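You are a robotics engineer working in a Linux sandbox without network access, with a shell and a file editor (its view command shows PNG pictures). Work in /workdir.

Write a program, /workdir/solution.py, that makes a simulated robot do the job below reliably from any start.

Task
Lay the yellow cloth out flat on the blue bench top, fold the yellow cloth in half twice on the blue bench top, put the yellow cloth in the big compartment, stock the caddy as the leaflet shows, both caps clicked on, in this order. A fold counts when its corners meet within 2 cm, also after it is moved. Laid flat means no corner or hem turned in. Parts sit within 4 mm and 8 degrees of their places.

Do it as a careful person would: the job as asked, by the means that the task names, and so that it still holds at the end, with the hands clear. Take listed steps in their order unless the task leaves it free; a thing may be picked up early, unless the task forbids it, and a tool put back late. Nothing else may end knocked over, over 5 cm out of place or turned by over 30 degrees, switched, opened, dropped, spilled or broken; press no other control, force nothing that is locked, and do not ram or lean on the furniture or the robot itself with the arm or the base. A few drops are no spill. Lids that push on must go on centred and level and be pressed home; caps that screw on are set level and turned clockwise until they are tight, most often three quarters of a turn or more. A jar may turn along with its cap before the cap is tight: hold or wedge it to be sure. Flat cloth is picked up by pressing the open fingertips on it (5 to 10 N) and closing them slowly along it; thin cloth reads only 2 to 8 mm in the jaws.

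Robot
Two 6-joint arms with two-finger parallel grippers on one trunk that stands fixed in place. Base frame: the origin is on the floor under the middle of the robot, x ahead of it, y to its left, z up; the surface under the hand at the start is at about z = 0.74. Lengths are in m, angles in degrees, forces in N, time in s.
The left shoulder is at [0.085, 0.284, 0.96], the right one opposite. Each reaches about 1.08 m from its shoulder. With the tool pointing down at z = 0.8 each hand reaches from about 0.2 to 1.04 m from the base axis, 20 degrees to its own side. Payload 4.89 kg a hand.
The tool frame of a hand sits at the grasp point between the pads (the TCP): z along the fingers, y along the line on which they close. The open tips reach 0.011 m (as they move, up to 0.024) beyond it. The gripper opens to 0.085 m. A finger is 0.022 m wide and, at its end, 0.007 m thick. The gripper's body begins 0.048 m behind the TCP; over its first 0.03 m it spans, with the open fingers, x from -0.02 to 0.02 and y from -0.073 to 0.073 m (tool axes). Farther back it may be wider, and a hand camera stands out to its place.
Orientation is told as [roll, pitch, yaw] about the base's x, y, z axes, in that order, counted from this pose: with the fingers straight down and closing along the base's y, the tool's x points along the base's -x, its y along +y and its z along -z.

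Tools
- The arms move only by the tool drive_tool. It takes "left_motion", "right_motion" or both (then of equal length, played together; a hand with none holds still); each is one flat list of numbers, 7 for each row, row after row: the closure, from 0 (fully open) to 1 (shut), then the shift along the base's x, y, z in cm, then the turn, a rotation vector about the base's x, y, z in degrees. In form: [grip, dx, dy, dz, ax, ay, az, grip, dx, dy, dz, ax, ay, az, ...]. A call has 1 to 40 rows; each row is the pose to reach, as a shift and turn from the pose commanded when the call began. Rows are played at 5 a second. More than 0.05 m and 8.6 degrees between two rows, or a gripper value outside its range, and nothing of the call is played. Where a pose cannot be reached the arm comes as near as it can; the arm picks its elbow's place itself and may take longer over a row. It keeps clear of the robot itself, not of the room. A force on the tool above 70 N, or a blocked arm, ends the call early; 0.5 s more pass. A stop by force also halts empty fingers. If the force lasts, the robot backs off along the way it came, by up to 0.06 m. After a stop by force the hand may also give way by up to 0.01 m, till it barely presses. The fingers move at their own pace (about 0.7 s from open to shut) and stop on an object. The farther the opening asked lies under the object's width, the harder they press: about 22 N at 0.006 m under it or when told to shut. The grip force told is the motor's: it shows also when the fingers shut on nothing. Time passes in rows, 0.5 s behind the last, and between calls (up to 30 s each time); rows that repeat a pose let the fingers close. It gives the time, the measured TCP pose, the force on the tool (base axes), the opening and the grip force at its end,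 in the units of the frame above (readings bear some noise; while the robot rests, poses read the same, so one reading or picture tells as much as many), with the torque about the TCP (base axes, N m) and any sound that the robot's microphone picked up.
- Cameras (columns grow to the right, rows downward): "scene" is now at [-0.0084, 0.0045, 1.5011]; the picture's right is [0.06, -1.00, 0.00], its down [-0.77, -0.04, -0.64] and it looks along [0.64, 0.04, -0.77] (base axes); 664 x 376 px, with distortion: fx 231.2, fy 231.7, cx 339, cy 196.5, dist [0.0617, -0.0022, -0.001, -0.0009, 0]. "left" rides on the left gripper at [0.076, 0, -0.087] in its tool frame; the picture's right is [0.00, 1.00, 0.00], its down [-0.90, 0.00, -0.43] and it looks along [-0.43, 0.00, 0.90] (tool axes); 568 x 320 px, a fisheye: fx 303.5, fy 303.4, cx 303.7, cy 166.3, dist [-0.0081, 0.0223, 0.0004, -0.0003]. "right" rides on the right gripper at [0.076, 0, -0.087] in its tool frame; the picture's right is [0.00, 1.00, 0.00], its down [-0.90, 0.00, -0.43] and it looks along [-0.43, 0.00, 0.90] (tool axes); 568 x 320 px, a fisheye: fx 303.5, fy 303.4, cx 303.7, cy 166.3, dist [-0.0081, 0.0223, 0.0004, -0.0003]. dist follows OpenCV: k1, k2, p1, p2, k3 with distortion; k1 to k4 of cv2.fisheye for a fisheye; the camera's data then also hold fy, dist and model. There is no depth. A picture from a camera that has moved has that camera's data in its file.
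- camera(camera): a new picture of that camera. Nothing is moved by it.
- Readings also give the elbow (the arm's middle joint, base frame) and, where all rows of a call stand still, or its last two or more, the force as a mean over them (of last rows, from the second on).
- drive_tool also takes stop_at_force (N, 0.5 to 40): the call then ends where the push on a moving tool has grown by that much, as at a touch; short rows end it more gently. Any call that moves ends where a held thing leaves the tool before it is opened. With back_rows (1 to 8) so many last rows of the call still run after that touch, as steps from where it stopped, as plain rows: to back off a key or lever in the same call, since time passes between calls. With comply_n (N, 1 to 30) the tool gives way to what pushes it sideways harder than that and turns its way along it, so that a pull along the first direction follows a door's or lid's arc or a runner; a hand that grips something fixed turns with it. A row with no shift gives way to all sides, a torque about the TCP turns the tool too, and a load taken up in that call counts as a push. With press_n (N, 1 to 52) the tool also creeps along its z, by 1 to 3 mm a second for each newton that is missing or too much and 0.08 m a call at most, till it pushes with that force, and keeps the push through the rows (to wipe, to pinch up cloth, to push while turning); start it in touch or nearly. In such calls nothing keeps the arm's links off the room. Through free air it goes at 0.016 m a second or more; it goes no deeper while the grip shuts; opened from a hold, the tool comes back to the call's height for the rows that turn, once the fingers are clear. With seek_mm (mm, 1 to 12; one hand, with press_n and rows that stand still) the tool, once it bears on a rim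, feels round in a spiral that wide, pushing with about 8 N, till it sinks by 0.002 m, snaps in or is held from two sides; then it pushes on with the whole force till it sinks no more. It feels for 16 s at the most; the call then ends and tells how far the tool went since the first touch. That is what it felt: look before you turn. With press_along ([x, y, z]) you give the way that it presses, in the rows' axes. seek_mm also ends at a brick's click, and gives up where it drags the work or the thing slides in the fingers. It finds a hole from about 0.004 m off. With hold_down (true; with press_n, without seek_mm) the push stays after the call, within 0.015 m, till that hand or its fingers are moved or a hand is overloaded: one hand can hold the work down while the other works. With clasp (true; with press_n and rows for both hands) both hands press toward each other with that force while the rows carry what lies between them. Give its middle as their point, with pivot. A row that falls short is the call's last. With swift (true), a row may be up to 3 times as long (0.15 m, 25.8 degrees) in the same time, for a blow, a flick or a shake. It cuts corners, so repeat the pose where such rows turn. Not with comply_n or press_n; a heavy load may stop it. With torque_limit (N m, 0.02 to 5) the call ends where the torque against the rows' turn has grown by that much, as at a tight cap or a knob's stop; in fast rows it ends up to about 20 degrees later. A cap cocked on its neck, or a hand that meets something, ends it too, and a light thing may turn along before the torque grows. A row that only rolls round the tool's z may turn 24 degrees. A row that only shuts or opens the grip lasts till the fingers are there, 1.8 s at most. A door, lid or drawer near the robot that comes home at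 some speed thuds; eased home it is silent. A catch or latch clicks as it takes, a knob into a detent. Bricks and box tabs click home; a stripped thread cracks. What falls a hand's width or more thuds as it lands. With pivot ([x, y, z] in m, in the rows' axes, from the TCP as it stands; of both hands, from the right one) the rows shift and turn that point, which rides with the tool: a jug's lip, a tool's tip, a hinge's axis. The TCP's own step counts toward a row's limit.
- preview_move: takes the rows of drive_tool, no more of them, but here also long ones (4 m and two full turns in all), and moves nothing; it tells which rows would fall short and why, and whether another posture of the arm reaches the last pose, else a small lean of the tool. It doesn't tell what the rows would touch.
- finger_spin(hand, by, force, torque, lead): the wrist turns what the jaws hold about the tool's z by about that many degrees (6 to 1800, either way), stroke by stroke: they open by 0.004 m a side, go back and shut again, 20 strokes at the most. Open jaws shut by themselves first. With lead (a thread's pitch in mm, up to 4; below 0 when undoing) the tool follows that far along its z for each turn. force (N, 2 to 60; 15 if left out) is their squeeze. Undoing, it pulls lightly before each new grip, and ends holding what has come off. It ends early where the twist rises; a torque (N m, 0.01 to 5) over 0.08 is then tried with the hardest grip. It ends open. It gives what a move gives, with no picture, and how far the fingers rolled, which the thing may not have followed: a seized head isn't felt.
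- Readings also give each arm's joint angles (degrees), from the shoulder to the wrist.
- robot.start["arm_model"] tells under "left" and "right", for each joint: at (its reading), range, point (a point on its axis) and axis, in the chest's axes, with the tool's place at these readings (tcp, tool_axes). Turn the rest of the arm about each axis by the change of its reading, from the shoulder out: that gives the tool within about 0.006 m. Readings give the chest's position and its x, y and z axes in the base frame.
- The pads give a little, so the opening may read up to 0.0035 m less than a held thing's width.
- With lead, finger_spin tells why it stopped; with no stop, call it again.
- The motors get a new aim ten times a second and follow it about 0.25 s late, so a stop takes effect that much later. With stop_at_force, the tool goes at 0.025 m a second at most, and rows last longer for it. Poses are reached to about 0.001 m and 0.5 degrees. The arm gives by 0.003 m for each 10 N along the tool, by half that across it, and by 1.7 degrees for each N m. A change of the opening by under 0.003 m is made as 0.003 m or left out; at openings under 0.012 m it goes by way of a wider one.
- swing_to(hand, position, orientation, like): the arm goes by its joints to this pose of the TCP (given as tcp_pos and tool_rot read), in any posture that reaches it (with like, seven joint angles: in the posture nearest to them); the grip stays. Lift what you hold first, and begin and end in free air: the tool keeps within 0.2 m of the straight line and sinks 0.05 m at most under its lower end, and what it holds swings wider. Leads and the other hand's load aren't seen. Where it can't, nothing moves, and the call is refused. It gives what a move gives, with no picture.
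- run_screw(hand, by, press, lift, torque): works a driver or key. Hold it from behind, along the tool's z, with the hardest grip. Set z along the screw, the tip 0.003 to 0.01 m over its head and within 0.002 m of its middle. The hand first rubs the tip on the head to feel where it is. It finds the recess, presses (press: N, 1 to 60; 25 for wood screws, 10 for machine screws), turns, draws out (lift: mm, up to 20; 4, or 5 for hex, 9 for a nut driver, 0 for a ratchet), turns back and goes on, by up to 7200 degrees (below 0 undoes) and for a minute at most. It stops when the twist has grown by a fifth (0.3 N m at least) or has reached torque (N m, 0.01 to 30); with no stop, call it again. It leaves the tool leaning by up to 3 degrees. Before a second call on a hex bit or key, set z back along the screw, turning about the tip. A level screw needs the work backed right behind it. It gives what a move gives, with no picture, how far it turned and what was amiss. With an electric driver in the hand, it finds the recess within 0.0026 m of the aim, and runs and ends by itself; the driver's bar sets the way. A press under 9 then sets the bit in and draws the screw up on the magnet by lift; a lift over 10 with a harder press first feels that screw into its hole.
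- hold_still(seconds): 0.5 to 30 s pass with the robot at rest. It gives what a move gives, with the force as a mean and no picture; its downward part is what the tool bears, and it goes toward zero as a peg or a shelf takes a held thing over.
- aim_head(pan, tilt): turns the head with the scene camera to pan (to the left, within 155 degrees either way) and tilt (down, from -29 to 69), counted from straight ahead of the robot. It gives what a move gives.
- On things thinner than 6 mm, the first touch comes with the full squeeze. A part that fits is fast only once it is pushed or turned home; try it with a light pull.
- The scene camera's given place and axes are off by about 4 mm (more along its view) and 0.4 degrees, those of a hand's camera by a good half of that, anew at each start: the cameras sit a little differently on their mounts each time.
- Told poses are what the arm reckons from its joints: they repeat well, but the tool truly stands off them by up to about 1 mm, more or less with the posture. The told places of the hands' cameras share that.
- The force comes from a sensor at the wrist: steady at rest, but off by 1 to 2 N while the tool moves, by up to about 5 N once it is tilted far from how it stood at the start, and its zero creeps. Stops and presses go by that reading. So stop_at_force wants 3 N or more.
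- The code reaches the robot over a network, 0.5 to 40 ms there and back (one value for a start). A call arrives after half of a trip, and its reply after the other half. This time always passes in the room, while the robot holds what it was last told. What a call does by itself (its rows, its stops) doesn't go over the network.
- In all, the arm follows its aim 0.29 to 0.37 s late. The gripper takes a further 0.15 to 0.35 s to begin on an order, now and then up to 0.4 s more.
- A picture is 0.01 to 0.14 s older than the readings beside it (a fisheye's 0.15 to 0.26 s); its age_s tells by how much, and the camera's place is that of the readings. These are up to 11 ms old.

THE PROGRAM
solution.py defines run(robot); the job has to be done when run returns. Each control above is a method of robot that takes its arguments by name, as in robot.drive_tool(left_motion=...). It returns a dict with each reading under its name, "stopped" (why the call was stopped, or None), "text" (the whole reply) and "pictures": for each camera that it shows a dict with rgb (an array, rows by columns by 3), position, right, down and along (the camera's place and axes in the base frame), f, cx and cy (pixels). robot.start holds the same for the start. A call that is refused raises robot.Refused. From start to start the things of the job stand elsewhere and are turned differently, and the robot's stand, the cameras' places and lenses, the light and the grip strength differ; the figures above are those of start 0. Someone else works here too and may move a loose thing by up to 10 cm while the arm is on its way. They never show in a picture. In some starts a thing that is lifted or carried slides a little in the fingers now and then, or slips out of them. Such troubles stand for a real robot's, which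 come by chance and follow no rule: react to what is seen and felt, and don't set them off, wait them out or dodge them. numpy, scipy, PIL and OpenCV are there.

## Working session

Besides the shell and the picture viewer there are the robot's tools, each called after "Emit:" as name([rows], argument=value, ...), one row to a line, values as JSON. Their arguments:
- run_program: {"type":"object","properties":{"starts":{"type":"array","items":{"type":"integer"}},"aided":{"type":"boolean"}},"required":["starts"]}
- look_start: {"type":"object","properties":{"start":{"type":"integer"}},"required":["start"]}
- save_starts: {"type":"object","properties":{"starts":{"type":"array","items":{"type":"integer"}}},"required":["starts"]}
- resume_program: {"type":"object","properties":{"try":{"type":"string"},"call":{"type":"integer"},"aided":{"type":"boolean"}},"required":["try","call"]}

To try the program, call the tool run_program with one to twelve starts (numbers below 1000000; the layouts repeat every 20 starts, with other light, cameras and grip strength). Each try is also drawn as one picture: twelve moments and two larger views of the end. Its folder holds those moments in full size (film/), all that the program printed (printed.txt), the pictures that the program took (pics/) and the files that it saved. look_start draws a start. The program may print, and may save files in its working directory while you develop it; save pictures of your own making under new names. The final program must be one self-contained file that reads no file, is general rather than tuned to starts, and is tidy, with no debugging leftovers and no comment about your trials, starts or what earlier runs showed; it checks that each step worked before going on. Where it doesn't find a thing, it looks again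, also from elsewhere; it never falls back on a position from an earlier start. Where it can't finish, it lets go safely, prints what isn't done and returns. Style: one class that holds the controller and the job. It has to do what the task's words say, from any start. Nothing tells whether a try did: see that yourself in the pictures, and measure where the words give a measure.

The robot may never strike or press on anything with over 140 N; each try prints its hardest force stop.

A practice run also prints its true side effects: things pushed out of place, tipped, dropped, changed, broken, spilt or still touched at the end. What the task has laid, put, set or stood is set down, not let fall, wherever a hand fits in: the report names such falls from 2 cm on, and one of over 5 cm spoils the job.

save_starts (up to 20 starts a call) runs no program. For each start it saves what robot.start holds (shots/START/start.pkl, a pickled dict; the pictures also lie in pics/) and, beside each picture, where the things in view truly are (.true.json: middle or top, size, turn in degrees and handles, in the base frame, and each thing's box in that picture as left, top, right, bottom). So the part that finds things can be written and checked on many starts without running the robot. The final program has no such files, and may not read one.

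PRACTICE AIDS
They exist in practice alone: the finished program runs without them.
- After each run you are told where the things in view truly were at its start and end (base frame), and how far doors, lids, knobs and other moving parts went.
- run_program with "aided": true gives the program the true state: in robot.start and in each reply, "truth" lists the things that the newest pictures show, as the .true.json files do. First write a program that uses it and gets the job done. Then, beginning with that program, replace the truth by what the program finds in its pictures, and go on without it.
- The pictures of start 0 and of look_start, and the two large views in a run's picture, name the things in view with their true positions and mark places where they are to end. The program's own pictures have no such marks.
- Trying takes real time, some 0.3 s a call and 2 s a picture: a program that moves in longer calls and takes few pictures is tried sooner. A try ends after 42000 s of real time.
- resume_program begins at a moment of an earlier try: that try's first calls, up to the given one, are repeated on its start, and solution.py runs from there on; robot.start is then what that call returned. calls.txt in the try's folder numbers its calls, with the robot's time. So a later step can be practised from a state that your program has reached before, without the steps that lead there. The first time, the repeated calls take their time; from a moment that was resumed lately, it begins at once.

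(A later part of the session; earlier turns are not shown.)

```bash
cd /workdir; cat src/50_cloth.py; cat dev/x40.py; cat build.sh
```

```text
    # ------------------------------------------------------------ looking at the cloth

    def spot_cloth(self, view):
        """The cloth's middle and breadth, roughly, in one picture."""
        mask = cloth_mask(from_above(view, self.free_grid, BENCH_Z + 0.005), self.free_grid.step)
        if mask.sum() * self.free_grid.step ** 2 < 0.003:
            return None
        points = self.free_grid.xy[mask]
        return (points.min(0) + points.max(0)) / 2, float(np.ptp(points, axis=0).max())

    def search_cloth(self):
        """Look for the cloth with the head, then with each hand."""
        self.park(*HANDS)
        found = self.spot_cloth(self.look("scene"))
        for hand, x in itertools.product(HANDS[::-1], (0.45, 0.7)):
            found = found or self.spot_cloth(self.view_from(hand, np.array([x, 0.25 * SIDE[hand]]), 0.4))
        return found

    def view_cloth(self, aside):
        """A picture from straight above, a little to one side, with the left hand out of the way."""
        centre, breadth = self.cloth_at
        height = float(np.clip(1.6 * breadth, SURVEY_HEIGHT, 0.5))
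        rot = leaned(yawed(-90), way(90), CAMERA_TILT)
        pos = xyz(centre + height * np.array([aside, -0.21]), BENCH_Z + height) - rot.apply(CAMERA_AT)
        goals = {"right": (pos, within_reach("right", pos, rot), 0.0)}
        if self.pos["left"][1] < centre[1] + 0.35:
            goals["left"] = np.array([0.45, centre[1] + 0.45, 1.05]), yawed(0), 0.0
        self.travel(goals, 0.9)
        return self.look("right")

    def survey_cloth(self):
        """The cloth as two pictures show it; looks again from elsewhere if it isn't where it was left."""
        for _ in range(4):
            self.cloth_at = self.cloth_at or self.search_cloth()
            if self.cloth_at is None:
                return None
            first, (centre, breadth) = self.view_cloth(-0.16), self.cloth_at
            self.cloth_at = self.spot_cloth(first)
            if self.cloth_at and abs(self.cloth_at[0][1] - centre[1]) + (self.cloth_at[1] - breadth) / 2 < 0.045:
                cloth = see_cloth([first, self.view_cloth(0.16)], self.cloth_at[0])
                if cloth:
                    return cloth
        return None

    def choose_zone(self):
        """The middle of a free piece of bench, near the robot, to lay the cloth on."""
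        grid = self.free_grid
        self.free = ndimage.binary_closing(self.free, iterations=3)
        for pose in self.parts.values():
            self.free &= np.linalg.norm(grid.xy - pose[0][:2], axis=-1) > 0.04
        overhung = self.free | np.roll(self.free, -round(0.03 / grid.step), 0)
        margin = ndimage.distance_transform_cdt(np.pad(overhung, 1))[1:-1, 1:-1] * grid.step - CLOTH / 2
        worth = np.minimum(margin, 0.085) - 0.25 * np.linalg.norm(grid.xy, axis=-1)
        best = np.unravel_index(np.argmax(worth), grid.shape)
        self.zone = grid.xy[best]
        self.bench_edge = grid.xy[np.flatnonzero(~self.free[:best[0], best[1]]).max(initial=0), best[1], 0] + 0.014
        self.feel_edge()
        return margin[best] > 0

    def feel_edge(self):
        """Find the bench's near edge more exactly, by touching it with the right hand's shut fingers."""
        start = np.array([self.bench_edge - 0.036, -0.16, BENCH_Z + TIP - 0.008])
        self.travel({"right": (start + 0.02 * UP, yawed(0), 1.0)}, 0.9)
        if self.move("right", start, step=0.004, stop_at_force=4):
            self.move("right", start + [0.04, 0, 0], step=0.0013, stop_at_force=3)
            if self.reading["stopped"]:
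                self.bench_edge = self.measured("right")[0][0] + 0.011
        self.follow({"right": (start,)}, {"right": (start + 0.08 * UP,)}, step=0.02)

    # ------------------------------------------------------------ handling the cloth

    def tip_of(self, hand):
        return self.pos[hand] - TIP * self.rot[hand].apply(UP)

    def has_cloth(self, hand):
        return self.grip[hand] == 1.0 and self.gap(hand) > 0.0007

    def pinch_turns(self, grasps, turn=0.0, gather=0.0):
        """For {hand: (spot, closing direction, opening)}, rotations that have both fingertips level and keep the hands
        clear, also when they have slid together by a length and after a turn."""
        obstacles, choices, middle = self.obstacles(), {}, np.mean([spot for spot, _, _ in grasps.values()], 0)
        for hand, (spot, closing, opening) in grasps.items():
            tip, choices[hand] = xyz(spot, self.floor_at(spot) + 0.004), []
            near = obstacles[np.linalg.norm(obstacles[:, :2] - spot, axis=1) < 0.25]
            for flip, pitch in itertools.product((-90, 90), (0, -6, 6, -12, 12, -20, 20, -27, 27)):
                wanted = yawed(heading(closing) + flip) * pitched(pitch)
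                pos, rot = tips_at(hand, tip, wanted)
                wrist = wrap(heading(closing) + flip - arm_heading(hand, pos))
                cost = (pitch / 25) ** 2 + math.degrees((rot * wanted.inv()).magnitude()) / 8 + abs(wrist) / 1000
                if max(abs(wrist), abs(wrist + turn)) < 150 and abs(rot.apply([0, 1, 0])[2]) < 0.04 and (
                        len(near) == 0 or hand_clearance(near, pos, rot, opening) > 0.006):
                    choices[hand].append((cost, pos + xyz(gather * unit(middle - spot), 0), rot, opening))
        best = (3.0, None)
        for chosen in itertools.product(*choices.values()):
            cost = sum(choice[0] for choice in chosen)
            if len(chosen) == 2 and cost < best[0]:
                room = min(hand_clearance(hand_points(*a[1:], 4), *b[1:]) for a, b in (chosen, chosen[::-1]))
                cost += 40 * max(0.034 - room, 0) + 3 * (room < 0.009)
            if cost < best[0]:
                best = cost, {hand: choice[2] for hand, choice in zip(grasps, chosen)}
        return best[1]

    def pinch_pose(self, grasp, rot, up, layers, gap=None):
        """The pose of a hand over its grasp. At a side of several layers it leans, so that the outer finger
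        sweeps the bench while the inner one stays where it pins them."""
        spot, outward, opening = grasp
        floor, gap = self.floor_at(spot) + up, gap or opening
        if not layers:
            return xyz(spot, floor) + TIP * rot.apply(UP), rot
        lean = leaned(yawed(0), -outward, math.degrees(math.atan2(layers * (CLOTH_THICK + 0.0003), opening)))
        pin = xyz(spot - outward * opening / 2, floor + layers * CLOTH_THICK)
        return pin + lean.apply(xyz(outward * gap / 2, 0) + tip_reach(gap) * rot.apply(UP)), lean * rot

    def closing_rows(self, hand, grasp, rot, layers, slide):
        """Rows that slide a hand from where it stands and shut it; on several layers it shuts step by step instead."""
        opening, shares = grasp[2], (0, 0, 0, 0.5, 1, 1) if slide.any() else (0, 0)
        rows = [(closure(opening), self.pos[hand] + share * slide, self.rot[hand]) for share in shares]
        if not layers:
            return rows + [(1.0, *rows[-1][1:])] * 2
        gaps = np.linspace(opening, 0.0145, math.floor((opening - 0.0145) / 0.0032) + 1)
        asked = list(np.repeat(gaps[1:], 2)) + [0] * 4
        reached = list(np.linspace(opening, gaps[-1], 2 * len(gaps) - 1)) + [0.01, 0.006, 0.006]
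        return rows + [(closure(ask), *self.pinch_pose(grasp, rot, 0, layers, gap)) for ask, gap in zip(asked, reached)]

    def pinch(self, grasps, rots, unmoved=None, gather=0.0, layers=0):
        """Press the open hands on the cloth, slide them toward each other by a length, shut them and lift them a little.

        With a survey given, the hands shut only if the cloth still lies as surveyed."""
        middle = np.mean([spot for spot, _, _ in grasps.values()], 0)
        slides = {hand: xyz(gather * unit(middle - spot), 0) for hand, (spot, _, _) in grasps.items()}
        lifts = {hand: xyz(-END_EASE * bool(layers) * outward, 0.025) for hand, (_, outward, _) in grasps.items()}

        def station(hands, up, opening=True):
            return {hand: (*self.pinch_pose(grasps[hand], rots[hand], up, layers), closure(grasps[hand][2]) if opening else None)
                    for hand in hands}

        if not self.travel(station(grasps, 0.05), 0.9):
            return False
        empty = list(grasps)
        for attempt in range(2):
            self.follow(station(empty, 0.015), step=0.02)
            if not self.follow(station(empty, 0.0025 if layers else 0.004), step=0.005):
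                break
            if unmoved and not attempt and any(has_moved(unmoved, self.look(hand), grasps[hand][0]) for hand in empty):
                break
            self.drive({hand: self.closing_rows(hand, grasps[hand], rots[hand], layers, slides[hand]) for hand in empty},
                       press_n=7 + 2 * attempt, press_along=[0, 0, -1])
            self.follow({hand: (self.tip_of(hand) + lifts[hand] + TIP * rots[hand].apply(UP), rots[hand]) for hand in empty},
                        step=0.012)
            empty = [hand for hand in grasps if not self.has_cloth(hand)]
            if not empty:
                return True
            self.follow(station(empty, 0.025))
        self.follow(station(grasps, 0.01, opening=False), step=0.012)
        self.let_go(grasps)
        return False

    def let_go(self, hands, opening=0.04):
        """Open the hands and lift them clear; cloth that is still held up is first brought down on the free bench."""
        tips = {hand: self.tip_of(hand) for hand in hands}
        if any(self.has_cloth(hand) and (tip[2] > BENCH_Z + 0.04 or tip[0] < self.bench_edge + 0.03) for hand, tip in tips.items()):
            shift = xyz(self.zone - np.mean(list(tips.values()), 0)[:2], 0)
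            self.carry(*({hand: tips_at(hand, xyz(tip + share * shift, max(tip[2], 0.9)), self.rot[hand])
                          for hand, tip in tips.items()} for share in (0, 1)))
            self.carry({hand: tips_at(hand, xyz(self.tip_of(hand), BENCH_Z + 0.015), self.rot[hand]) for hand in hands})
        self.open_and_leave(hands, opening)

    def open_and_leave(self, hands, opening, onward=(0, 0)):
        self.follow({hand: (None, None, closure(opening)) for hand in hands})
        self.follow(*({hand: tips_at(hand, self.tip_of(hand) + xyz(onward, up), self.rot[hand]) for hand in hands}
                      for up in (0.01, 0.06)), step=0.015)

    def carry(self, *stations, step=0.03):
        """Follow stations with the cloth; if a hand loses it on the way, go on with the other."""
        for station in [None] + [stations[-1]] * 2:
            if self.follow(*(stations if station is None else [station]), step=step):
                return True
            if max(np.linalg.norm(self.force(hand)) for hand in stations[0]) > 15:
                break
        return False

    def swing_cloth(self, middle, line, height):
        """Lift the held cloth and take both hands, as one, to a middle, with the left toward a heading."""
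        tips, rots = {hand: self.tip_of(hand) for hand in HANDS}, dict(self.rot)
        start = (tips["left"] + tips["right"]) / 2
        turn = wrap(line - heading(tips["left"] - tips["right"]))
        stations = []
        for share in np.linspace(0, 1, 5):
            z = min(height, start[2] + 0.13 + 1.5 * share * (height - start[2]))
            centre, rot = xyz(start + share * (xyz(middle, 0) - start), z), yawed(share * turn)
            stations.append({hand: tips_at(hand, centre + xyz(rot.apply(tips[hand] - start), 0), rot * rots[hand])
                             for hand in HANDS})
        return self.carry(*stations), {hand: yawed(turn) * rots[hand] for hand in HANDS}

    def pull_taut(self):
        """Draw the hands apart till the cloth between them is straight."""
        line = unit(self.tip_of("left") - self.tip_of("right"))
        more = line * (0.37 - dist(self.tip_of("left"), self.tip_of("right"))) / 2
        self.follow({hand: (self.pos[hand] + SIDE[hand] * more,) for hand in HANDS}, step=0.0013, stop_at_force=3)
        tension = max((self.force("right") - self.force("left")) @ line / 2, 0)
        self.follow({hand: (self.pos[hand] - SIDE[hand] * line * (0.001 + 0.0005 * tension),) for hand in HANDS})

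    def lay_down(self, stations, step):
        """Lower the hanging cloth while drawing it forward, so that it trails flat behind the hands."""
        return self.carry(stations[0]) and self.carry(*stations[1:], step=step)

    def over_edge(self, end):
        """Where the cloth waits, still over the bench, before it is drawn over the near edge to a place."""
        return np.array([self.bench_edge + 0.12, end[1]])

    def edge_stations(self, ends, rots, forward, height):
        """The way out past the bench's near edge, down, and on to the hands' ends; the edge smooths what trails over it.
        Where the left wrist would meet the right arm out there, the hands lean more and keep to the left."""
        back = np.mean([end[0] for end in ends.values()]) - self.bench_edge
        for lean, aside in ((10, 0.0), (30, 0.0), (30, 0.015), (30, 0.03), (30, 0.05), (30, 0.075)):
            out = (back + 0.06, height, lean), (back + 0.06, 0.04, 30), (back, 0.018, 30)
            if self.can_follow(lay_stations(ends, rots, forward, out, aside - 0.008)):
                break
        onward = (max(back - 0.15, 0.015), 0.015, 0), (0, 0.013, 0)
        return lay_stations(ends, rots, forward, out, aside) + lay_stations(ends, rots, forward, onward)

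    def pair_ends(self, middle, line):
        half = way(line) * dist(self.tip_of("left")[:2], self.tip_of("right")[:2]) / 2
        return {hand: middle + SIDE[hand] * half for hand in HANDS}

    # ------------------------------------------------------------ laying the cloth flat

    def point_grasp(self, cloth, corner):
        """A pinch across a pointed place, short of its tip, where both fingers find cloth."""
        closing = across(corner.inward)
        for depth in np.arange(0.016 + 0.014 * (corner.odds > 0.2), 0.045, 0.002):
            spot = corner.at + depth * corner.inward
            if read_map(cloth.grid, cloth.mask, [spot + 0.024 * closing, spot - 0.024 * closing]).min() > 0.5:
                return spot, closing, 0.045
        return corner.at + 0.028 * corner.inward, closing, 0.06

    def hem_grasp(self, cloth, corner, other, outward):
        """A pinch across a straight piece of hem, near a corner but clear of its tip; None if there is no such piece."""
        line = unit(other - corner)
        along, out = (cloth.edge - corner) @ line, (cloth.edge - corner) @ outward
        for inset in np.arange(0.03, 0.075, 0.006):
            hem = out[(np.abs(out) < 0.04) & (np.abs(along - inset) < 0.011)]
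            if len(hem) and np.ptp(hem) < 0.006:
                return corner + inset * line + (hem.max() - 0.015) * outward, outward, 0.04
        return None

    def cloth_holds(self, cloth, tried, crosswise, stubborn):
        """Ways to hold the cloth with both hands: their worth, the grasps, the side's outward direction, if it is a hem.
< truncated lines 251-368 >
...elf.spread_out(*plan[2:])
                finishes += cloth.spread > 0.93
                tried.clear()
            else:
                tried += [spot for spot, _, _ in plan[0].values()]
        return None

    # ------------------------------------------------------------ folding and stowing the cloth

    def overhang_spot(self):
        """Where the halved cloth's open corner is to overhang, so that the scooping hand keeps clear of the parts."""
        obstacles = self.obstacles()
        for aside in (0.11, 0.09, 0.07, 0.05):
            hem = np.array([self.bench_edge - SCOOP_TRACK, self.zone[1] + aside])
            if arm_clearance(obstacles, "right", *hem_scoop(hem)[1]["right"][:2], FULL_OPENING) > 0.012:
                break
        return np.array([self.bench_edge - OVERHANG, hem[1]])

    def fold_once(self, cloth):
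        """Lift the cloth by the middles of its left and right side, and draw it on over the bench's edge so that
        the halves lie on each other."""
        corners = corners_from(cloth, way(90))
        middles = corners[:2].mean(0), corners[2:].mean(0)
        line, forward = unit(middles[0] - middles[1]), way(STRIP_HEADING - 90)
        grasps = {hand: (middle - SIDE[hand] * 0.015 * line + 0.001 * across(line), across(line), 0.045)
                  for hand, middle in zip(HANDS, middles)}
        rots = self.pinch_turns(grasps, wrap(STRIP_HEADING - heading(line)))
        if not (rots and self.pinch(grasps, rots, cloth)):
            return
        end, height = self.overhang_spot() - CLOTH / 2 * way(STRIP_HEADING) + TRAIL * forward, CLOTH / 2 + 0.03
        lifted, rots = self.swing_cloth(self.over_edge(end), STRIP_HEADING, BENCH_Z + height)
        if lifted and all(map(self.has_cloth, HANDS)) and self.lay_down(
                self.edge_stations(self.pair_ends(end, STRIP_HEADING), rots, forward, height), 0.012):
            self.open_and_leave(HANDS, 0.026, 0.025 * forward)
        else:
            self.let_go(HANDS)
        self.cloth_at = end - 0.06 * forward, CLOTH

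    def scoop(self, hem):
        """Take both layers of an overhanging corner by their faces; tells if the right hand has them."""
        path = hem_scoop(hem)
        if not (self.travel(path[0], 0.9) and self.follow(*path[1:], step=0.005, stop_at_force=8)):
            return False
        self.follow(*hem_scoop(hem, (0.07, 0.058, 0.046, 0.035, 0.025, 0.015, 0.015, 0, 0), HEM_SCOOP[-1:]), step=0.02)
        return self.gap("right") > 1.6 * CLOTH_THICK

    def unscoop(self, hem):
        self.follow(*hem_scoop(hem, (0, 0.04, 0.04), HEM_SCOOP[-1:]), *hem_scoop(hem, (0.04,), HEM_SCOOP[:1]), step=0.01)

    def fold_again(self, cloth):
        """Take the halved cloth by both corners of its left end, and lay them on those of its right end.

        That end may be drawn along a little, so the hands look at it again before they come down."""
        far_left, near_left, near_right, far_right = corners_from(cloth, way(90))
        outward = unit(far_left + CLOTH / 2 * unit(near_left - far_left) - near_right)
        near = across(outward)
        ends = {hand: reach_of(cloth, far_left + inset * near, outward, 0.008) for hand, inset in zip(HANDS, (0.016, 0.105))}
        goals = {hand: reach_of(cloth, start, -outward, 0.008)
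                 for hand, start in zip(HANDS, (far_right + 0.016 * near, near_right - 0.024 * near))}
        open_side = reach_of(cloth, goals["right"] + 0.022 * outward, near, 0.004)
        hem = crossing(ends["right"], near, np.array([self.bench_edge - SCOOP_TRACK, 0]), way(90))
        grasps = {"left": (ends["left"] + (END_OPENING / 2 - END_BITE) * outward, outward, END_OPENING)}
        rots = {hand: yawed(heading(outward) + 90 * SIDE[hand]) for hand in HANDS}
        self.travel({"left": (xyz(far_left + [0.06, 0.2], 1.0), rots["left"])}, 1.0)
        scooped = self.scoop(hem)
        starts = {"right": self.tip_of("right")[:2]}
        upright = tips_at("right", xyz(starts["right"] - 0.016 * outward - 0.003 * near, BENCH_Z + 0.012), leaned(rots["right"], -near, 4))
        if not (scooped and self.follow({"right": upright}) and self.pinch(grasps, rots, layers=2)):
            self.park("left")
            self.unscoop(hem)
            return
        starts["left"] = self.tip_of("left")[:2] + END_EASE * outward
        spans = {hand: (2 * starts[hand] - ends[hand] - goals[hand]) @ outward * outward + 0.002 * outward + 0.003 * near
                 for hand in HANDS}

        def arc(stations, drifts):
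            for share, up, roll, lean in stations:
                turned = {"left": leaned(rots["left"], near, lean), "right": leaned(rots["right"], outward, roll)}
                yield {hand: tips_over(hand, xyz(starts[hand] - share * spans[hand] + drifts[hand], BENCH_Z + up), rot)
                       for hand, rot in turned.items()}

        carried = self.carry(*arc(FOLD_ARC[:-1], dict.fromkeys(HANDS, 0.0)), step=0.012)
        if carried:
            views = {hand: self.look(hand) for hand in HANDS}
            aside = drift_seen(views["right"], open_side, near)
            drifts = {hand: drift_seen(views[hand], goals[hand], -outward) + aside for hand in HANDS}
            carried = self.carry(*arc(FOLD_ARC[-2:], drifts), step=0.012)
        if carried:
            self.open_and_leave(HANDS, 0.024, -0.035 * outward)
        else:
            self.let_go(HANDS)
        self.cloth_at = far_right + CLOTH / 4 * (outward + near), 0.2

    def plan_scoop(self, corners, fold, facing, pinning):
        """How far to slide the folded cloth for the near corner of its outer fold to overhang the bench's edge, and how far
        the left hand is to lean there, so that its arm keeps off the parts, the body and the right arm. None if it can't."""
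        obstacles, room = self.obstacles(), (self.caddy[:2] - fold) @ across(self.far_side()) - CADDY_HALF[0] - 0.17
        for lean, aside in sorted(itertools.product((38, 31), 0.025 * np.arange(-3, 6)), key=lambda c: abs(c[1]) - 0.008 * c[0]):
            shift = np.array([min(self.bench_edge - 0.026 - corners[1][0], 0), aside])
            path = fold_scoop(np.array([self.bench_edge - SCOOP_TRACK, corners[1][1] + aside]), fold + shift, facing, lean)
            pinned = {"right": (pinning[0] + xyz(shift, 0), pinning[1])}
            fits = aside < room if aside > 0 else aside == 0 or read_map(self.free_grid, self.free, corners[3] + shift) > 0.5
            if (fits and min(arm_clearance(obstacles, "left", *station["left"][:2], 0.05) for station in path) > 0.015
                    and self.can_follow([{**station, **pinned} for station in self.route(path[0], 0.85) + path])):
                return shift, lean
        return None

    def take_by_fold(self, cloth):
        """Take all layers of the folded cloth by their faces, at the middle of its outer fold; gives the way it faces, or None.

        The right hand presses on the cloth, slides it to the bench's edge and holds it down, while the left one scoops it.
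        A stiff fold bulges up and is seen farther back; the finger slides less deep under it, so as not to drag it along."""
        corners = corners_from(cloth, way(90))
        along = unit(corners[0] - corners[1])
        facing = across(along)
        fold = reach_of(cloth, corners.mean(0), facing)
        hover, near, pinning = ((*tips_at("right", xyz(fold - 0.09 * facing + 0.02 * along, BENCH_Z + up),
                                          leaned(yawed(heading(facing)), facing, 22)), closure(0.04)) for up in (0.04, 0.009, 0.004))
        plan = self.travel({"left": PARKED["left"], "right": hover}, 0.9) and self.plan_scoop(corners, fold, facing, pinning)
        if not plan:
            return None
        shift, lean = plan
        self.follow({"right": near}, step=0.006)
        shares = [0, 0, 0, *np.linspace(0, 1, 2 + int(np.linalg.norm(shift) / 0.0037)), 1]
        self.drive({"right": [(near[2], near[0] + share * xyz(shift, 0), near[1]) for share in shares]},
                   press_n=6, press_along=[0, 0, -1], hold_down=True)
        fold = fold + shift
        self.cloth_at = fold - CLOTH / 4 * facing, 0.2
        if self.travel({"left": lower_tip_at(xyz(fold + 0.014 * facing, BENCH_Z + 0.03), scooping(facing, lean), 0.045)}, 0.85):
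            drift = drift_seen(self.look("left"), fold, facing)
            track = fold + drift + np.clip(-drift @ facing - 0.003, 0, 0.008) * facing
            corner = crossing(track, along, np.array([self.bench_edge - SCOOP_TRACK, 0]), way(90))
            bite, rot = xyz(fold + drift + [0, FOLD_SCOOP[-1][0]], BENCH_Z + FOLD_SCOOP[-1][1]), scooping(facing, lean)
            if self.follow(*fold_scoop(corner, track, facing, lean), {"left": lower_tip_at(bite, rot, 0.045)}, step=0.005):
                self.follow(*({"left": lower_tip_at(bite + 0.004 * UP, rot, gap)} for gap in (0.035, 0.025, 0.015, 0.015, 0, 0)),
                            step=0.02)
        held = self.has_cloth("left") and self.gap("left") > 1.6 * CLOTH_THICK
        if not held:
            self.follow({"left": (None, None, closure(0.045))}, {"left": (self.pos["left"] + xyz(0.04 * facing, 0.03),)}, step=0.01)
        self.move("right", self.pos["right"] + 0.05 * UP, step=0.01)
        self.park("right")
        return facing if held else None

    def stow(self, cloth):
        """Draw the folded cloth by its outer fold over the caddy's wall into the big compartment.

        It is never hung up, for its inner layers would slide out."""
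        facing, lead = self.take_by_fold(cloth), across(self.far_side())
        if facing is None:
            return
        start, wall, middle = self.tip_of("left")[:2], self.caddy[:2] - CADDY_HALF[0] * lead, placed(self.caddy, COMPARTMENT_AT)
        first, last = start - AXLE * facing, wall - (AXLE + 0.06) * lead
        track = bezier(first, first + 0.05 * facing, last - 0.06 * lead, last, count=24)
        ways = np.vstack([facing, unit(track[2:] - track[:-2]), lead])
        bend = track + AXLE * ways
        heights = np.interp((wall - bend) @ lead, (0.06, 0.14), (CADDY_RIM + 0.035, BENCH_Z + 0.02))
        tips = [*np.c_[bend, heights], xyz(wall + 0.05 * lead, CADDY_RIM + 0.03), xyz(middle + 0.018 * lead, CADDY_RIM + 0.02),
                xyz(middle + 0.042 * lead, CADDY_FLOOR + 0.022), xyz(middle + 0.056 * lead, CADDY_FLOOR + 0.01)]
        if self.carry(*({"left": tips_at("left", tip, yawed(heading(forward) - 90))}
                        for tip, forward in itertools.zip_longest(tips, ways, fillvalue=lead)), step=0.012):
            self.open_and_leave(["left"], 0.024)
        else:
            self.let_go(["left"])
        self.cloth_at = middle, 0.2

    def is_stowed(self, cloth):
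        inside = np.abs(seen_from(self.caddy, cloth.edge) - COMPARTMENT_AT).max() < COMPARTMENT_HALF + 0.024
        return inside and is_quartered(cloth, raised=0.019)

    def work_on(self, cloth, step, was_ready, is_done):
        """Do a step on the cloth, again if it left the cloth as it was; gives the survey that shows it done, or None."""
        for _ in range(4):
            step(cloth)
            cloth = self.survey_cloth()
            if cloth and is_done(cloth):
                return cloth
            if not (cloth and was_ready(cloth)):
                break
        return None

    def put_cloth_away(self):
        """Lay the cloth flat, fold it twice and stow it, from the beginning again if a step fails; gives what isn't done."""
        steps = {"folding the cloth once": (self.fold_once, lambda cloth: is_flat(cloth, DOG_EARED), is_halved),
                 "folding it again": (self.fold_again, is_halved, is_quartered),
                 "putting it in the big compartment": (self.stow, is_quartered, self.is_stowed)}
        for _ in range(3):
            cloth = flat = self.lay_flat()
            undone = [] if flat and is_flat(flat, CURLED) else ["laying the cloth flat"]
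            for name, step in steps.items():
                cloth = cloth and self.work_on(cloth, *step)
                undone += [] if cloth else [name]
            if cloth or not flat:
                break
        return undone
def setup(j,p):
    p.show=False; j.obstacles=lambda: np.array([[.6,.1,.77]])
    j.zone=np.array([j.pos['right'][0]+.15,j.pos['right'][1]+.03]); j.free[:]=True
    j.grip={'left':1.0,'right':1.0}
    return way(yaw_of(j.rot['left'])-90)
def note(j,p,t,cam='right'):
    j.look(cam); log('RES',t,cs(p),mx(p),'top %.0f'%(1e3*(p.truth['yellow cloth']['top_z']-.74)),'F',f3(j.force('right'),1))
def survey(j,p,t):
    c=j.survey_cloth(); log('RES survey',t,f3(c.quad.sides*1e3,0) if c.quad else None,cs(p),mx(p)); return c

def smooth(j,p,end,outward,L=.07,G=.066,tilt=2,N=5,level=True):
    pin=end-L*outward
    rots=j.pinch_turns({'right':(pin+L/2*outward,outward,.06)})
    if not rots: log('RES no turn'); return
    rot=rots['right']; dip=.011*abs(rot.apply([1,0,0])[2])
    def row(gap,up=0,t=tilt):
        lean=leaned(yawed(0),outward,t)
        return xyz(pin,BENCH_Z+4*CLOTH_THICK+dip+up)+lean.apply(xyz(outward*gap/2,0)+tip_reach(gap)*rot.apply(UP)),lean*rot,closure(gap)
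    j.travel({'right':row(.0145,.04)},.85)
    j.follow({'right':row(.0145,.003)},step=.008)
    gaps=np.linspace(.0145,G,1+math.floor((G-.0145)/.0033))
    rows=[row(.0145,.003)]*4+[row(g,.003) for g in gaps]+[row(G,.003)]+([row(G,.003,-1)]*3 if level else [])
    j.drive({'right':[(g,pos,r) for pos,r,g in rows]},press_n=N,press_along=[0,0,-1])
    note(j,p,'stroked')
    j.follow({'right':(j.pos['right']+.05*UP,)},step=.015)
    note(j,p,f'smoothed d {heading(outward):.0f} tilt {tilt} N {N}')
def release(j,p):
    outward=setup(j,p); T=j.tip_of('right')
    j.open_and_leave(HANDS,.024,-.035*outward)
    j.cloth_at=T[:2]+.05*outward-.05*across(outward),.2
    return survey(j,p,'released')

def pressat(j,p,at,d,N,rows):
    rot=j.pinch_turns({'right':(at,d,.02)})['right']
    j.travel({'right':(*tips_at('right',xyz(at,BENCH_Z+.04),rot),1.0)},.8)
    j.follow({'right':tips_at('right',xyz(at,BENCH_Z+.007),rot)},step=.008)
    j.drive({'right':[(1.0,j.pos['right'],j.rot['right'])]*rows},press_n=N,press_along=[0,0,-1]); note(j,p,'pressing')
    j.follow({'right':(j.pos['right']+.05*UP,)},step=.015); note(j,p,f'pressed {N} {rows}')
def exp(j,p):
    c=release(j,p)
    far_left,near_left,near_right,far_right=corners_from(c,way(90))
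    right,near=unit(near_right-near_left),unit(near_right-far_right)
    d=unit(right+.8*near)
    smooth(j,p,near_right,d,L=.06,G=.082,tilt=1,N=8,level=False)
    at=corners(p)[2,:2]
    smooth(j,p,at,d,L=.05,G=.066,tilt=0,N=8,level=False)
    pressat(j,p,corners(p)[2,:2]-.008*d,d,8,30)
#!/bin/sh
cd /workdir
cat src/*.py > solution.py
[ -n "$1" ] && cat dev/tail.py dev/common.py "$1" >> solution.py
python3 -m py_compile solution.py && echo built $(wc -l < solution.py) lines; date
```

```bash
cd /workdir; cat src/00_head.py src/80_job.py src/90_main.py; wc -l src/*
```

```text
"""Lay out, fold and stow the yellow cloth, then stock the cleaning caddy."""
import itertools
import math
from types import SimpleNamespace

import cv2
import numpy as np
from scipy import ndimage, optimize
from scipy.spatial.transform import Rotation

HANDS = ("left", "right")
SIDE = {"left": 1, "right": -1}
UP = np.array([0.0, 0.0, 1.0])
BENCH_Z = 0.74

# The robot.
ARM_BASE = {"left": np.array([0.06, 0.42, 0.96]), "right": np.array([0.06, -0.42, 0.96])}
ARM_LENGTH, WRIST_ASIDE, WRIST_LINK, WRIST_RADIUS, TOOL_LENGTH = 0.817, 0.134, 0.1, 0.05, 0.242
FULL_OPENING = 0.085
TIP = 0.024                                      # shut fingertips beyond the TCP
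CAMERA_AT = np.array([-0.076, 0.0, 0.087])       # from the TCP of a hand that points down
CAMERA_TILT = 25.4
PARKED = {hand: (np.array([0.42, 0.6 * SIDE[hand], 1.05]), Rotation.identity(), 0.0) for hand in HANDS}
CALIBRATION_STANDS = {"left": ((0.18, 0), (0.15, -80), (0.15, 80), (0.32, 0)), "right": ((0.18, 60), (0.32, 0), (0.2, -20))}

# The cloth.
CLOTH, CLOTH_THICK = 0.295, 0.00105
HEM_BITE = 0.035                                 # how much cloth a pinch at a single hem takes
GATHER = 0.012                                   # slack that each hand makes before two pinches at pointed places
END_OPENING, END_BITE = 0.034, 0.027             # a pinch at the end of the halved cloth, and how much it takes
END_EASE = 0.012                                 # how far that pinch gives way as it lifts, so as not to drag the cloth
STRIP_HEADING, OVERHANG = 100, 0.030             # the halved cloth lies askew, one open corner out over the bench's edge
TRAIL = 0.131                                    # how far its open side ends behind the fingertips that draw it
SCOOP_TRACK = 0.017                              # how far a lower fingertip that goes in under a corner keeps from the edge
AXLE = 0.13                                      # how far behind the fingertips the folded cloth turns when it is drawn
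LAYS = 22                                        # tries at laying it flat, in all
CURLED, DOG_EARED = 4, 10                        # leeways for a cloth that is flat but for curled tips, or for a turned corner
SURVEY_HEIGHT = 0.33                             # the least height from which it is looked at

# Ways of laying the held cloth down: how far the fingertips are before their goal, how high, and how they lean back.
LAY_BY_POINTS = ((0.38, 0.32, 0), (0.38, 0.294, 0), (0.282, 0.27, 0), (0.13, 0.122, 0), (0.015, 0.015, 0), (0, 0.009, 0))
LAY_BY_HEM = ((0.315, 0.295, 0), (0.315, 0.269, 0), (0.257, 0.245, 0), (0.119, 0.111, 0), (0.015, 0.015, 0), (0, 0.005, 0))
LAY_BY_ONE_POINT = ((0.42, 0.43, 0), (0.39, 0.38, 0), (0.18, 0.17, 0), (0, 0.009, 0))
# Ways of a lower fingertip down past an overhanging corner, in under it and up: how far it is left of the cloth's side, how high.
HEM_SCOOP = ((0.014, 0.04), (0.014, -0.044), (-0.024, -0.044), (-0.024, -0.017), (-0.03, 0.002))
FOLD_SCOOP = ((0.012, 0.03), (0.012, -0.02), (-0.013, -0.02), (-0.013, 0.007))
# The arc of the second fold: the share of the way, the fingertips' height, how far the right hand has rolled over,
# and how far the left one leans to let the right wrist pass.
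FOLD_ARC = ((0.1, 0.04, 0, 6), (0.25, 0.085, 0, 12), (0.5, 0.108, 4, 14), (0.77, 0.075, 20, 10), (0.9, 0.036, 32, 4), (1, 0.009, 38, 0))

# The caddy. Its own axes run from its middle toward the insert, and to the left of that.
CADDY_HALF, CADDY_RIM, CADDY_FLOOR = (0.16, 0.1), 0.773, 0.748
INSERT_AT, INSERT_HALF, INSERT_TOP = (0.0975, 0.0), (0.0565, 0.094), 0.77
COMPARTMENT_AT, COMPARTMENT_HALF = (-0.059, 0.0), 0.094
HOLES = {"dust puffer": (0.128, 0.06, 0.01512), "spray bottle": (0.072, 0.06, 0.01714),
         "swab tube": (0.128, 0.0, 0.01212), "key brush": (0.072, 0.0, 0.01212), "gel pot": (0.1, -0.062, 0.02507)}
TRAY_HALF, TRAY_RIM, TRAY_FLOOR = (0.18, 0.045), 0.752, 0.744


# Colours as the logarithms of red over green, blue over green and brightness (the insert has 180): means, spreads.
COLOURS = {
    "red": ((1.25, -0.04, 5.1), (0.35, 0.15, 0.6)), "black": ((0.0, 0.0, 3.75), (0.2, 0.12, 0.35)),
    "blue": ((-0.42, 0.57, 4.9), (0.17, 0.13, 0.7)), "sky": ((-0.42, 0.22, 5.05), (0.25, 0.15, 0.45)),
    "white": ((0.0, -0.01, 5.5), (0.08, 0.08, 0.45)), "purple": ((0.42, 0.66, 4.9), (0.18, 0.2, 0.7)),
    "orange": ((0.47, -0.86, 5.5), (0.15, 0.25, 0.5)), "green": ((-0.28, -0.21, 4.25), (0.16, 0.16, 0.4)),
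    "brown": ((0.13, -0.085, 4.4), (0.06, 0.06, 0.3)), "steel": ((0.0, -0.02, 4.5), (0.12, 0.1, 0.5)),
}


def round_part(profile, rims, bands, mark, grip, squeeze=6, lean=0):
    """A turned part, in mm: (height, radius) pairs, its sharp rims, where its colours end, its most telling spot,
    the height at which it is held with how far the fingers reach past that, and how they squeeze and lean."""
    heights, radii = np.array(profile, float).T / 1000
    return SimpleNamespace(
        heights=heights, radii=radii, height=heights[-1], rims=np.array(rims) / 1000, bands=bands,
        mark=mark / 1000, colour=next(name for top, name in bands if top >= mark),
        grip=grip[0] / 1000, depth=grip[1] / 1000, width=2 * np.interp(grip[0] / 1000, heights, radii),
        squeeze=squeeze / 1000, lean=lean)


# In the leaflet's order.
PARTS = {
    "dust puffer": round_part(
        [(0, 14), (25, 14), (32, 17.7), (40, 21), (50, 22.5), (60, 21), (68, 16.7), (74, 10.5), (77, 5.5), (82, 5), (112, 2)],
        [0], [(77, "red"), (112, "black")], mark=50, grip=(50, 14), squeeze=12, lean=28),
    "spray bottle": round_part(
        [(0, 16), (70, 16), (75, 14.3), (78, 11.5), (81, 11.5), (81.1, 9), (89, 9), (89.1, 6), (100, 6)],
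        [0], [(78, "sky"), (100, "white")], mark=88, grip=(54, 10)),
    "spray cap": round_part([(0, 11), (24, 11)], [0, 24], [(24, "blue")], mark=15, grip=(18, 11)),
    "swab tube": round_part([(0, 11), (70, 11), (70.1, 9.7), (79, 9.7)], [0], [(79, "white")], mark=72, grip=(52, 10)),
    "key brush": round_part(
        [(0, 10.7), (48, 10.7), (49, 10), (60, 10), (76, 13), (81, 11.5), (83, 8)],
        [0], [(48, "green"), (59, "steel"), (83, "brown")], mark=74, grip=(42, 11)),
    "tube cap": round_part([(0, 12), (16, 12)], [0, 16], [(16, "purple")], mark=11, grip=(11, 7)),
    "gel pot": round_part(
        [(0, 24), (30, 24), (30.1, 25), (44, 25)], [0, 30.1, 44], [(30, "steel"), (44, "orange")], mark=40, grip=(36, 7)),
}
CAP_SEATS = {"spray cap": ("spray bottle", 0.081), "tube cap": ("swab tube", 0.071)}

    # ------------------------------------------------------------ the job

    def park(self, *hands):
        self.travel({hand: PARKED[hand] for hand in hands}, 0.95)

    def get_ready(self):
        """Find the things of the job and calibrate the hands' cameras; tells if the caddy was measured."""
        self.cloth_at = self.search_cloth()
        if not any(self.find_caddy() and self.calibrate("left") for _ in range(3)):
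            return False
        self.find_parts(list(PARTS))
        self.park("left")
        self.calibrate("right")
        return True

    def stock_caddy(self):
        """Stock the caddy in the leaflet's order; gives what isn't done."""
        self.park("right")
        self.find_caddy()
        self.find_parts(list(PARTS))
        return ["stocking the " + name for name in PARTS if not self.stock(name)]

    def run(self):
        undone = ["finding the caddy, and all that follows"]
        try:
            if self.get_ready():
                undone = ["folding and stowing the cloth", "stocking the caddy"]
                undone[:1] = self.put_cloth_away()
                undone[-1:] = self.stock_caddy()
            self.park(*HANDS)
        except self.robot.Refused as refusal:
            print("A call was refused:", refusal)
        print("Not done: " + "; ".join(undone) if undone else "The job is done.")


def run(robot):
    CaddyJob(robot).run()
    98 src/00_head.py
   283 src/10_geom.py
   203 src/20_clothvis.py
   104 src/25_caddyvis.py
   161 src/30_parts.py
   140 src/40_motion.py
   560 src/50_cloth.py
   299 src/60_stock.py
    34 src/80_job.py
     4 src/90_main.py
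  1886 total
```

```bash
cd /workdir; sed -n 249,372p src/50_cloth.py
```

```text
        """Ways to hold the cloth with both hands: their worth, the grasps, the side's outward direction, if it is a hem.

        Of a cloth that is nearly spread, the hem is preferred that is likely to be turned, as the sides next to it are short.
        A corner that stays turned in is made to trail, best over the bench's edge."""
        sides = []
        if cloth.quad and cloth.spread > 0.72:
            ends = [SimpleNamespace(at=at, odds=max(corner.odds * (dist(corner.at, at) < 0.015) for corner in cloth.corners))
                    for at in cloth.quad.corners]
            sides = [(*pair, k) for k in range(4) for pair in itertools.permutations((ends[k], ends[(k + 1) % 4]))]
        for a, b, side in sides + [(a, b, None) for a, b in itertools.permutations(cloth.corners, 2)]:
            apart, hem, line, is_side = dist(a.at, b.at), runs_along(cloth, a.at, b.at), unit(a.at - b.at), side is not None
            if apart < 0.14 or line[1] < -0.25:
                continue
            outward = across(line) * np.sign(across(line) @ (a.at - cloth.centre))
            worth = (a.odds + 0.06 + 0.3 * is_side) * (b.odds + 0.06 + 0.3 * is_side) * (1 + 2 * hem ** 2)
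            worth *= 0.15 + math.exp(-((CLOTH - apart) / 0.05) ** 2) if cloth.spread > 0.6 else min(apart, 0.24)
            worth *= (0.05 if apart > 1.05 * CLOTH else 1) * (1 + 0.3 * line[1] + 0.1 * line[0])
            held_last = hem * outward @ self.laid_toward
            worth *= 4 ** -held_last * (0.05 if held_last > 0.7 and cloth.spread > 0.93 else 1)
            worth *= 0.1 + line[0] ** 2 if crosswise else 1
            if is_side and cloth.spread > 0.93 and stubborn and cloth.quad.blunt.max() > 0.009:
                worth *= 1 if (np.argmax(cloth.quad.blunt) - side) % 4 < 2 else 60 if outward @ across(line) < 0 else 20
            elif is_side and cloth.spread > 0.93:
                worth *= math.exp((CLOTH - cloth.quad.sides[[side - 1, side - 3]].min()) / 0.006)
            worth *= 0.4 ** sum(dist(corner.at, spot) < 0.04 for corner in (a, b) for spot in tried)
            grasps = [self.hem_grasp(cloth, one.at, other.at, outward) for one, other in ((a, b), (b, a))]
            true_hem = hem > 0.9 and abs(apart / CLOTH - 0.97) < 0.06 and min(a.odds, b.odds) > 0.25
            if all(grasps) and (true_hem or is_side and hem > 0.7 and 0.8 < apart / CLOTH < 1.06):
                yield worth * (10 if cloth.spread > 0.72 else 1.5), grasps, outward, True
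            elif not is_side:
                yield worth, [self.point_grasp(cloth, corner) for corner in (a, b)], outward, False

    def choose_hold(self, cloth, tried, crosswise, stubborn):
        """The best hold within reach: grasps, rotations, which way to lay the cloth the same side up, and if it is a hem.

        A hold that is crosswise to the last one opens the folds which that one kept."""
        holds = sorted(self.cloth_holds(cloth, tried, crosswise, stubborn), key=lambda hold: -hold[0])
        for _, (left, right), outward, by_hem in holds[:10]:
            grasps, turn = {"left": left, "right": right}, wrap(90 - heading(left[0] - right[0]))
            on_bench = read_map(self.free_grid, self.free, [left[0], right[0]]).min() > 0.5
            rots = on_bench and self.pinch_turns(grasps, turn, 0.0 if by_hem else GATHER)
            if not rots:
                continue
            poses = {hand: self.pinch_pose(grasps[hand], rots[hand], 0, 0) for hand in HANDS}
            slide = xyz(unit(right[0] - left[0]), 0) * (0.0 if by_hem else GATHER + 0.008)
            slid = {hand: (pos + SIDE[hand] * slide, rot) for hand, (pos, rot) in poses.items()}
            if self.can_follow(self.route(poses, 0.9) + [slid]):
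                return grasps, rots, way(0 if way(heading(outward) + turn)[0] > 0 else 180), by_hem
        return None

    def iron(self, strokes, rots):
        """Press the shut fingertips lightly on the cloth and stroke it out, for {hand: (start, stroke)}."""
        self.follow(*({hand: (*tips_at(hand, xyz(start, BENCH_Z + up), rots[hand]), 1.0) for hand, (start, _) in strokes.items()}
                      for up in (0.04, 0.03, 0.004)), step=0.012)
        self.drive({hand: [(1.0, self.pos[hand] + share * xyz(stroke, 0), self.rot[hand])
                           for share in (0, 0, 0, 0, 0.25, 0.5, 0.75, 1)] for hand, (_, stroke) in strokes.items()},
                   press_n=4, press_along=[0, 0, -1])
        self.follow({hand: (self.pos[hand] + 0.06 * UP,) for hand in strokes}, step=0.02)

    def spread_out(self, forward, by_hem):
        """Hang the pinched cloth between the hands and lay it on the free piece of bench, the held side leading."""
        path = LAY_BY_HEM if by_hem else LAY_BY_POINTS
        back, up, _ = path[0]
        end = self.zone + forward * (CLOTH / 2 - HEM_BITE)
        lifted, rots = self.swing_cloth(self.over_edge(end) if forward[0] > 0 else end - back * forward, 90, BENCH_Z + up)
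        if lifted and all(map(self.has_cloth, HANDS)):
            self.pull_taut()
        ends = self.pair_ends(end, 90)
        if forward[0] < 0:
            stations = lay_stations(ends, rots, forward, path)
        elif all(map(self.has_cloth, HANDS)):
            stations = self.edge_stations(ends, rots, forward, up) + lay_stations(ends, rots, forward, path[-1:])
        else:
            stations = lay_stations(ends, rots, forward, ((end[0] - self.over_edge(end)[0], up, 0),) + path[-2:])
        laid = lifted and self.lay_down(stations, 0.02)
        self.let_go(HANDS, 0.045)
        if laid and by_hem:
            self.iron({hand: (self.tip_of(hand)[:2] + 0.008 * forward, 0.042 * forward + [0, 0.004 * SIDE[hand]])
                       for hand in HANDS}, dict(self.rot))
        self.cloth_at, self.laid_toward = (self.zone, CLOTH + 0.03), forward

    def shake_out(self, cloth, tried):
        """Lift the cloth by one place with one hand and draw it out on the free piece of bench."""
        corners = sorted(cloth.corners, key=lambda corner: sum(dist(corner.at, spot) < 0.04 for spot in tried) - corner.odds)
        for corner in corners:
            hand = "right" if corner.at[1] < self.zone[1] + 0.3 else "left"
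            grasps = {hand: self.point_grasp(cloth, corner)}
            rots = self.pinch_turns(grasps)
            if rots:
                break
        else:
            return
        tried.append(corner.at)
        self.park(*(other for other in HANDS if other != hand))
        if self.pinch(grasps, rots):
            self.carry({hand: tips_at(hand, xyz(self.tip_of(hand), BENCH_Z + 0.46), rots[hand])})
            self.lay_down(lay_stations({hand: self.zone - [0.13, 0]}, rots, way(180), LAY_BY_ONE_POINT), 0.02)
            self.let_go([hand])
            self.cloth_at, self.laid_toward = (self.zone + [0.05, 0], 0.4), np.zeros(2)
            tried.clear()

    def lay_flat(self):
        """Spread the cloth again and again till it lies flat, or as flat as it will; gives its survey."""
        tried, widest, stalls, finishes = [], 0.0, 0, 0
        for _ in self.lays:
            cloth = self.survey_cloth()
            if cloth is None or (self.zone is None and not self.choose_zone()):
                return None
            if is_flat(cloth, min(finishes, CURLED) if finishes < 9 else DOG_EARED):
                return cloth
            crosswise = cloth.spread < min(widest + 0.03, 0.93)
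            stalls = 0 if cloth.spread > min(widest + 0.06, 0.72) else stalls + 1
            widest = max(widest, cloth.spread)
            plan = self.choose_hold(cloth, tried, crosswise, finishes > 0) if stalls < 3 else None
            if plan is None:
                self.shake_out(cloth, tried)
                widest, stalls = 0.0, 0
            elif self.pinch(*plan[:2], gather=0.0 if plan[3] else GATHER):
                self.spread_out(*plan[2:])
                finishes += cloth.spread > 0.93
                tried.clear()
            else:
                tried += [spot for spot, _, _ in plan[0].values()]
        return None
```

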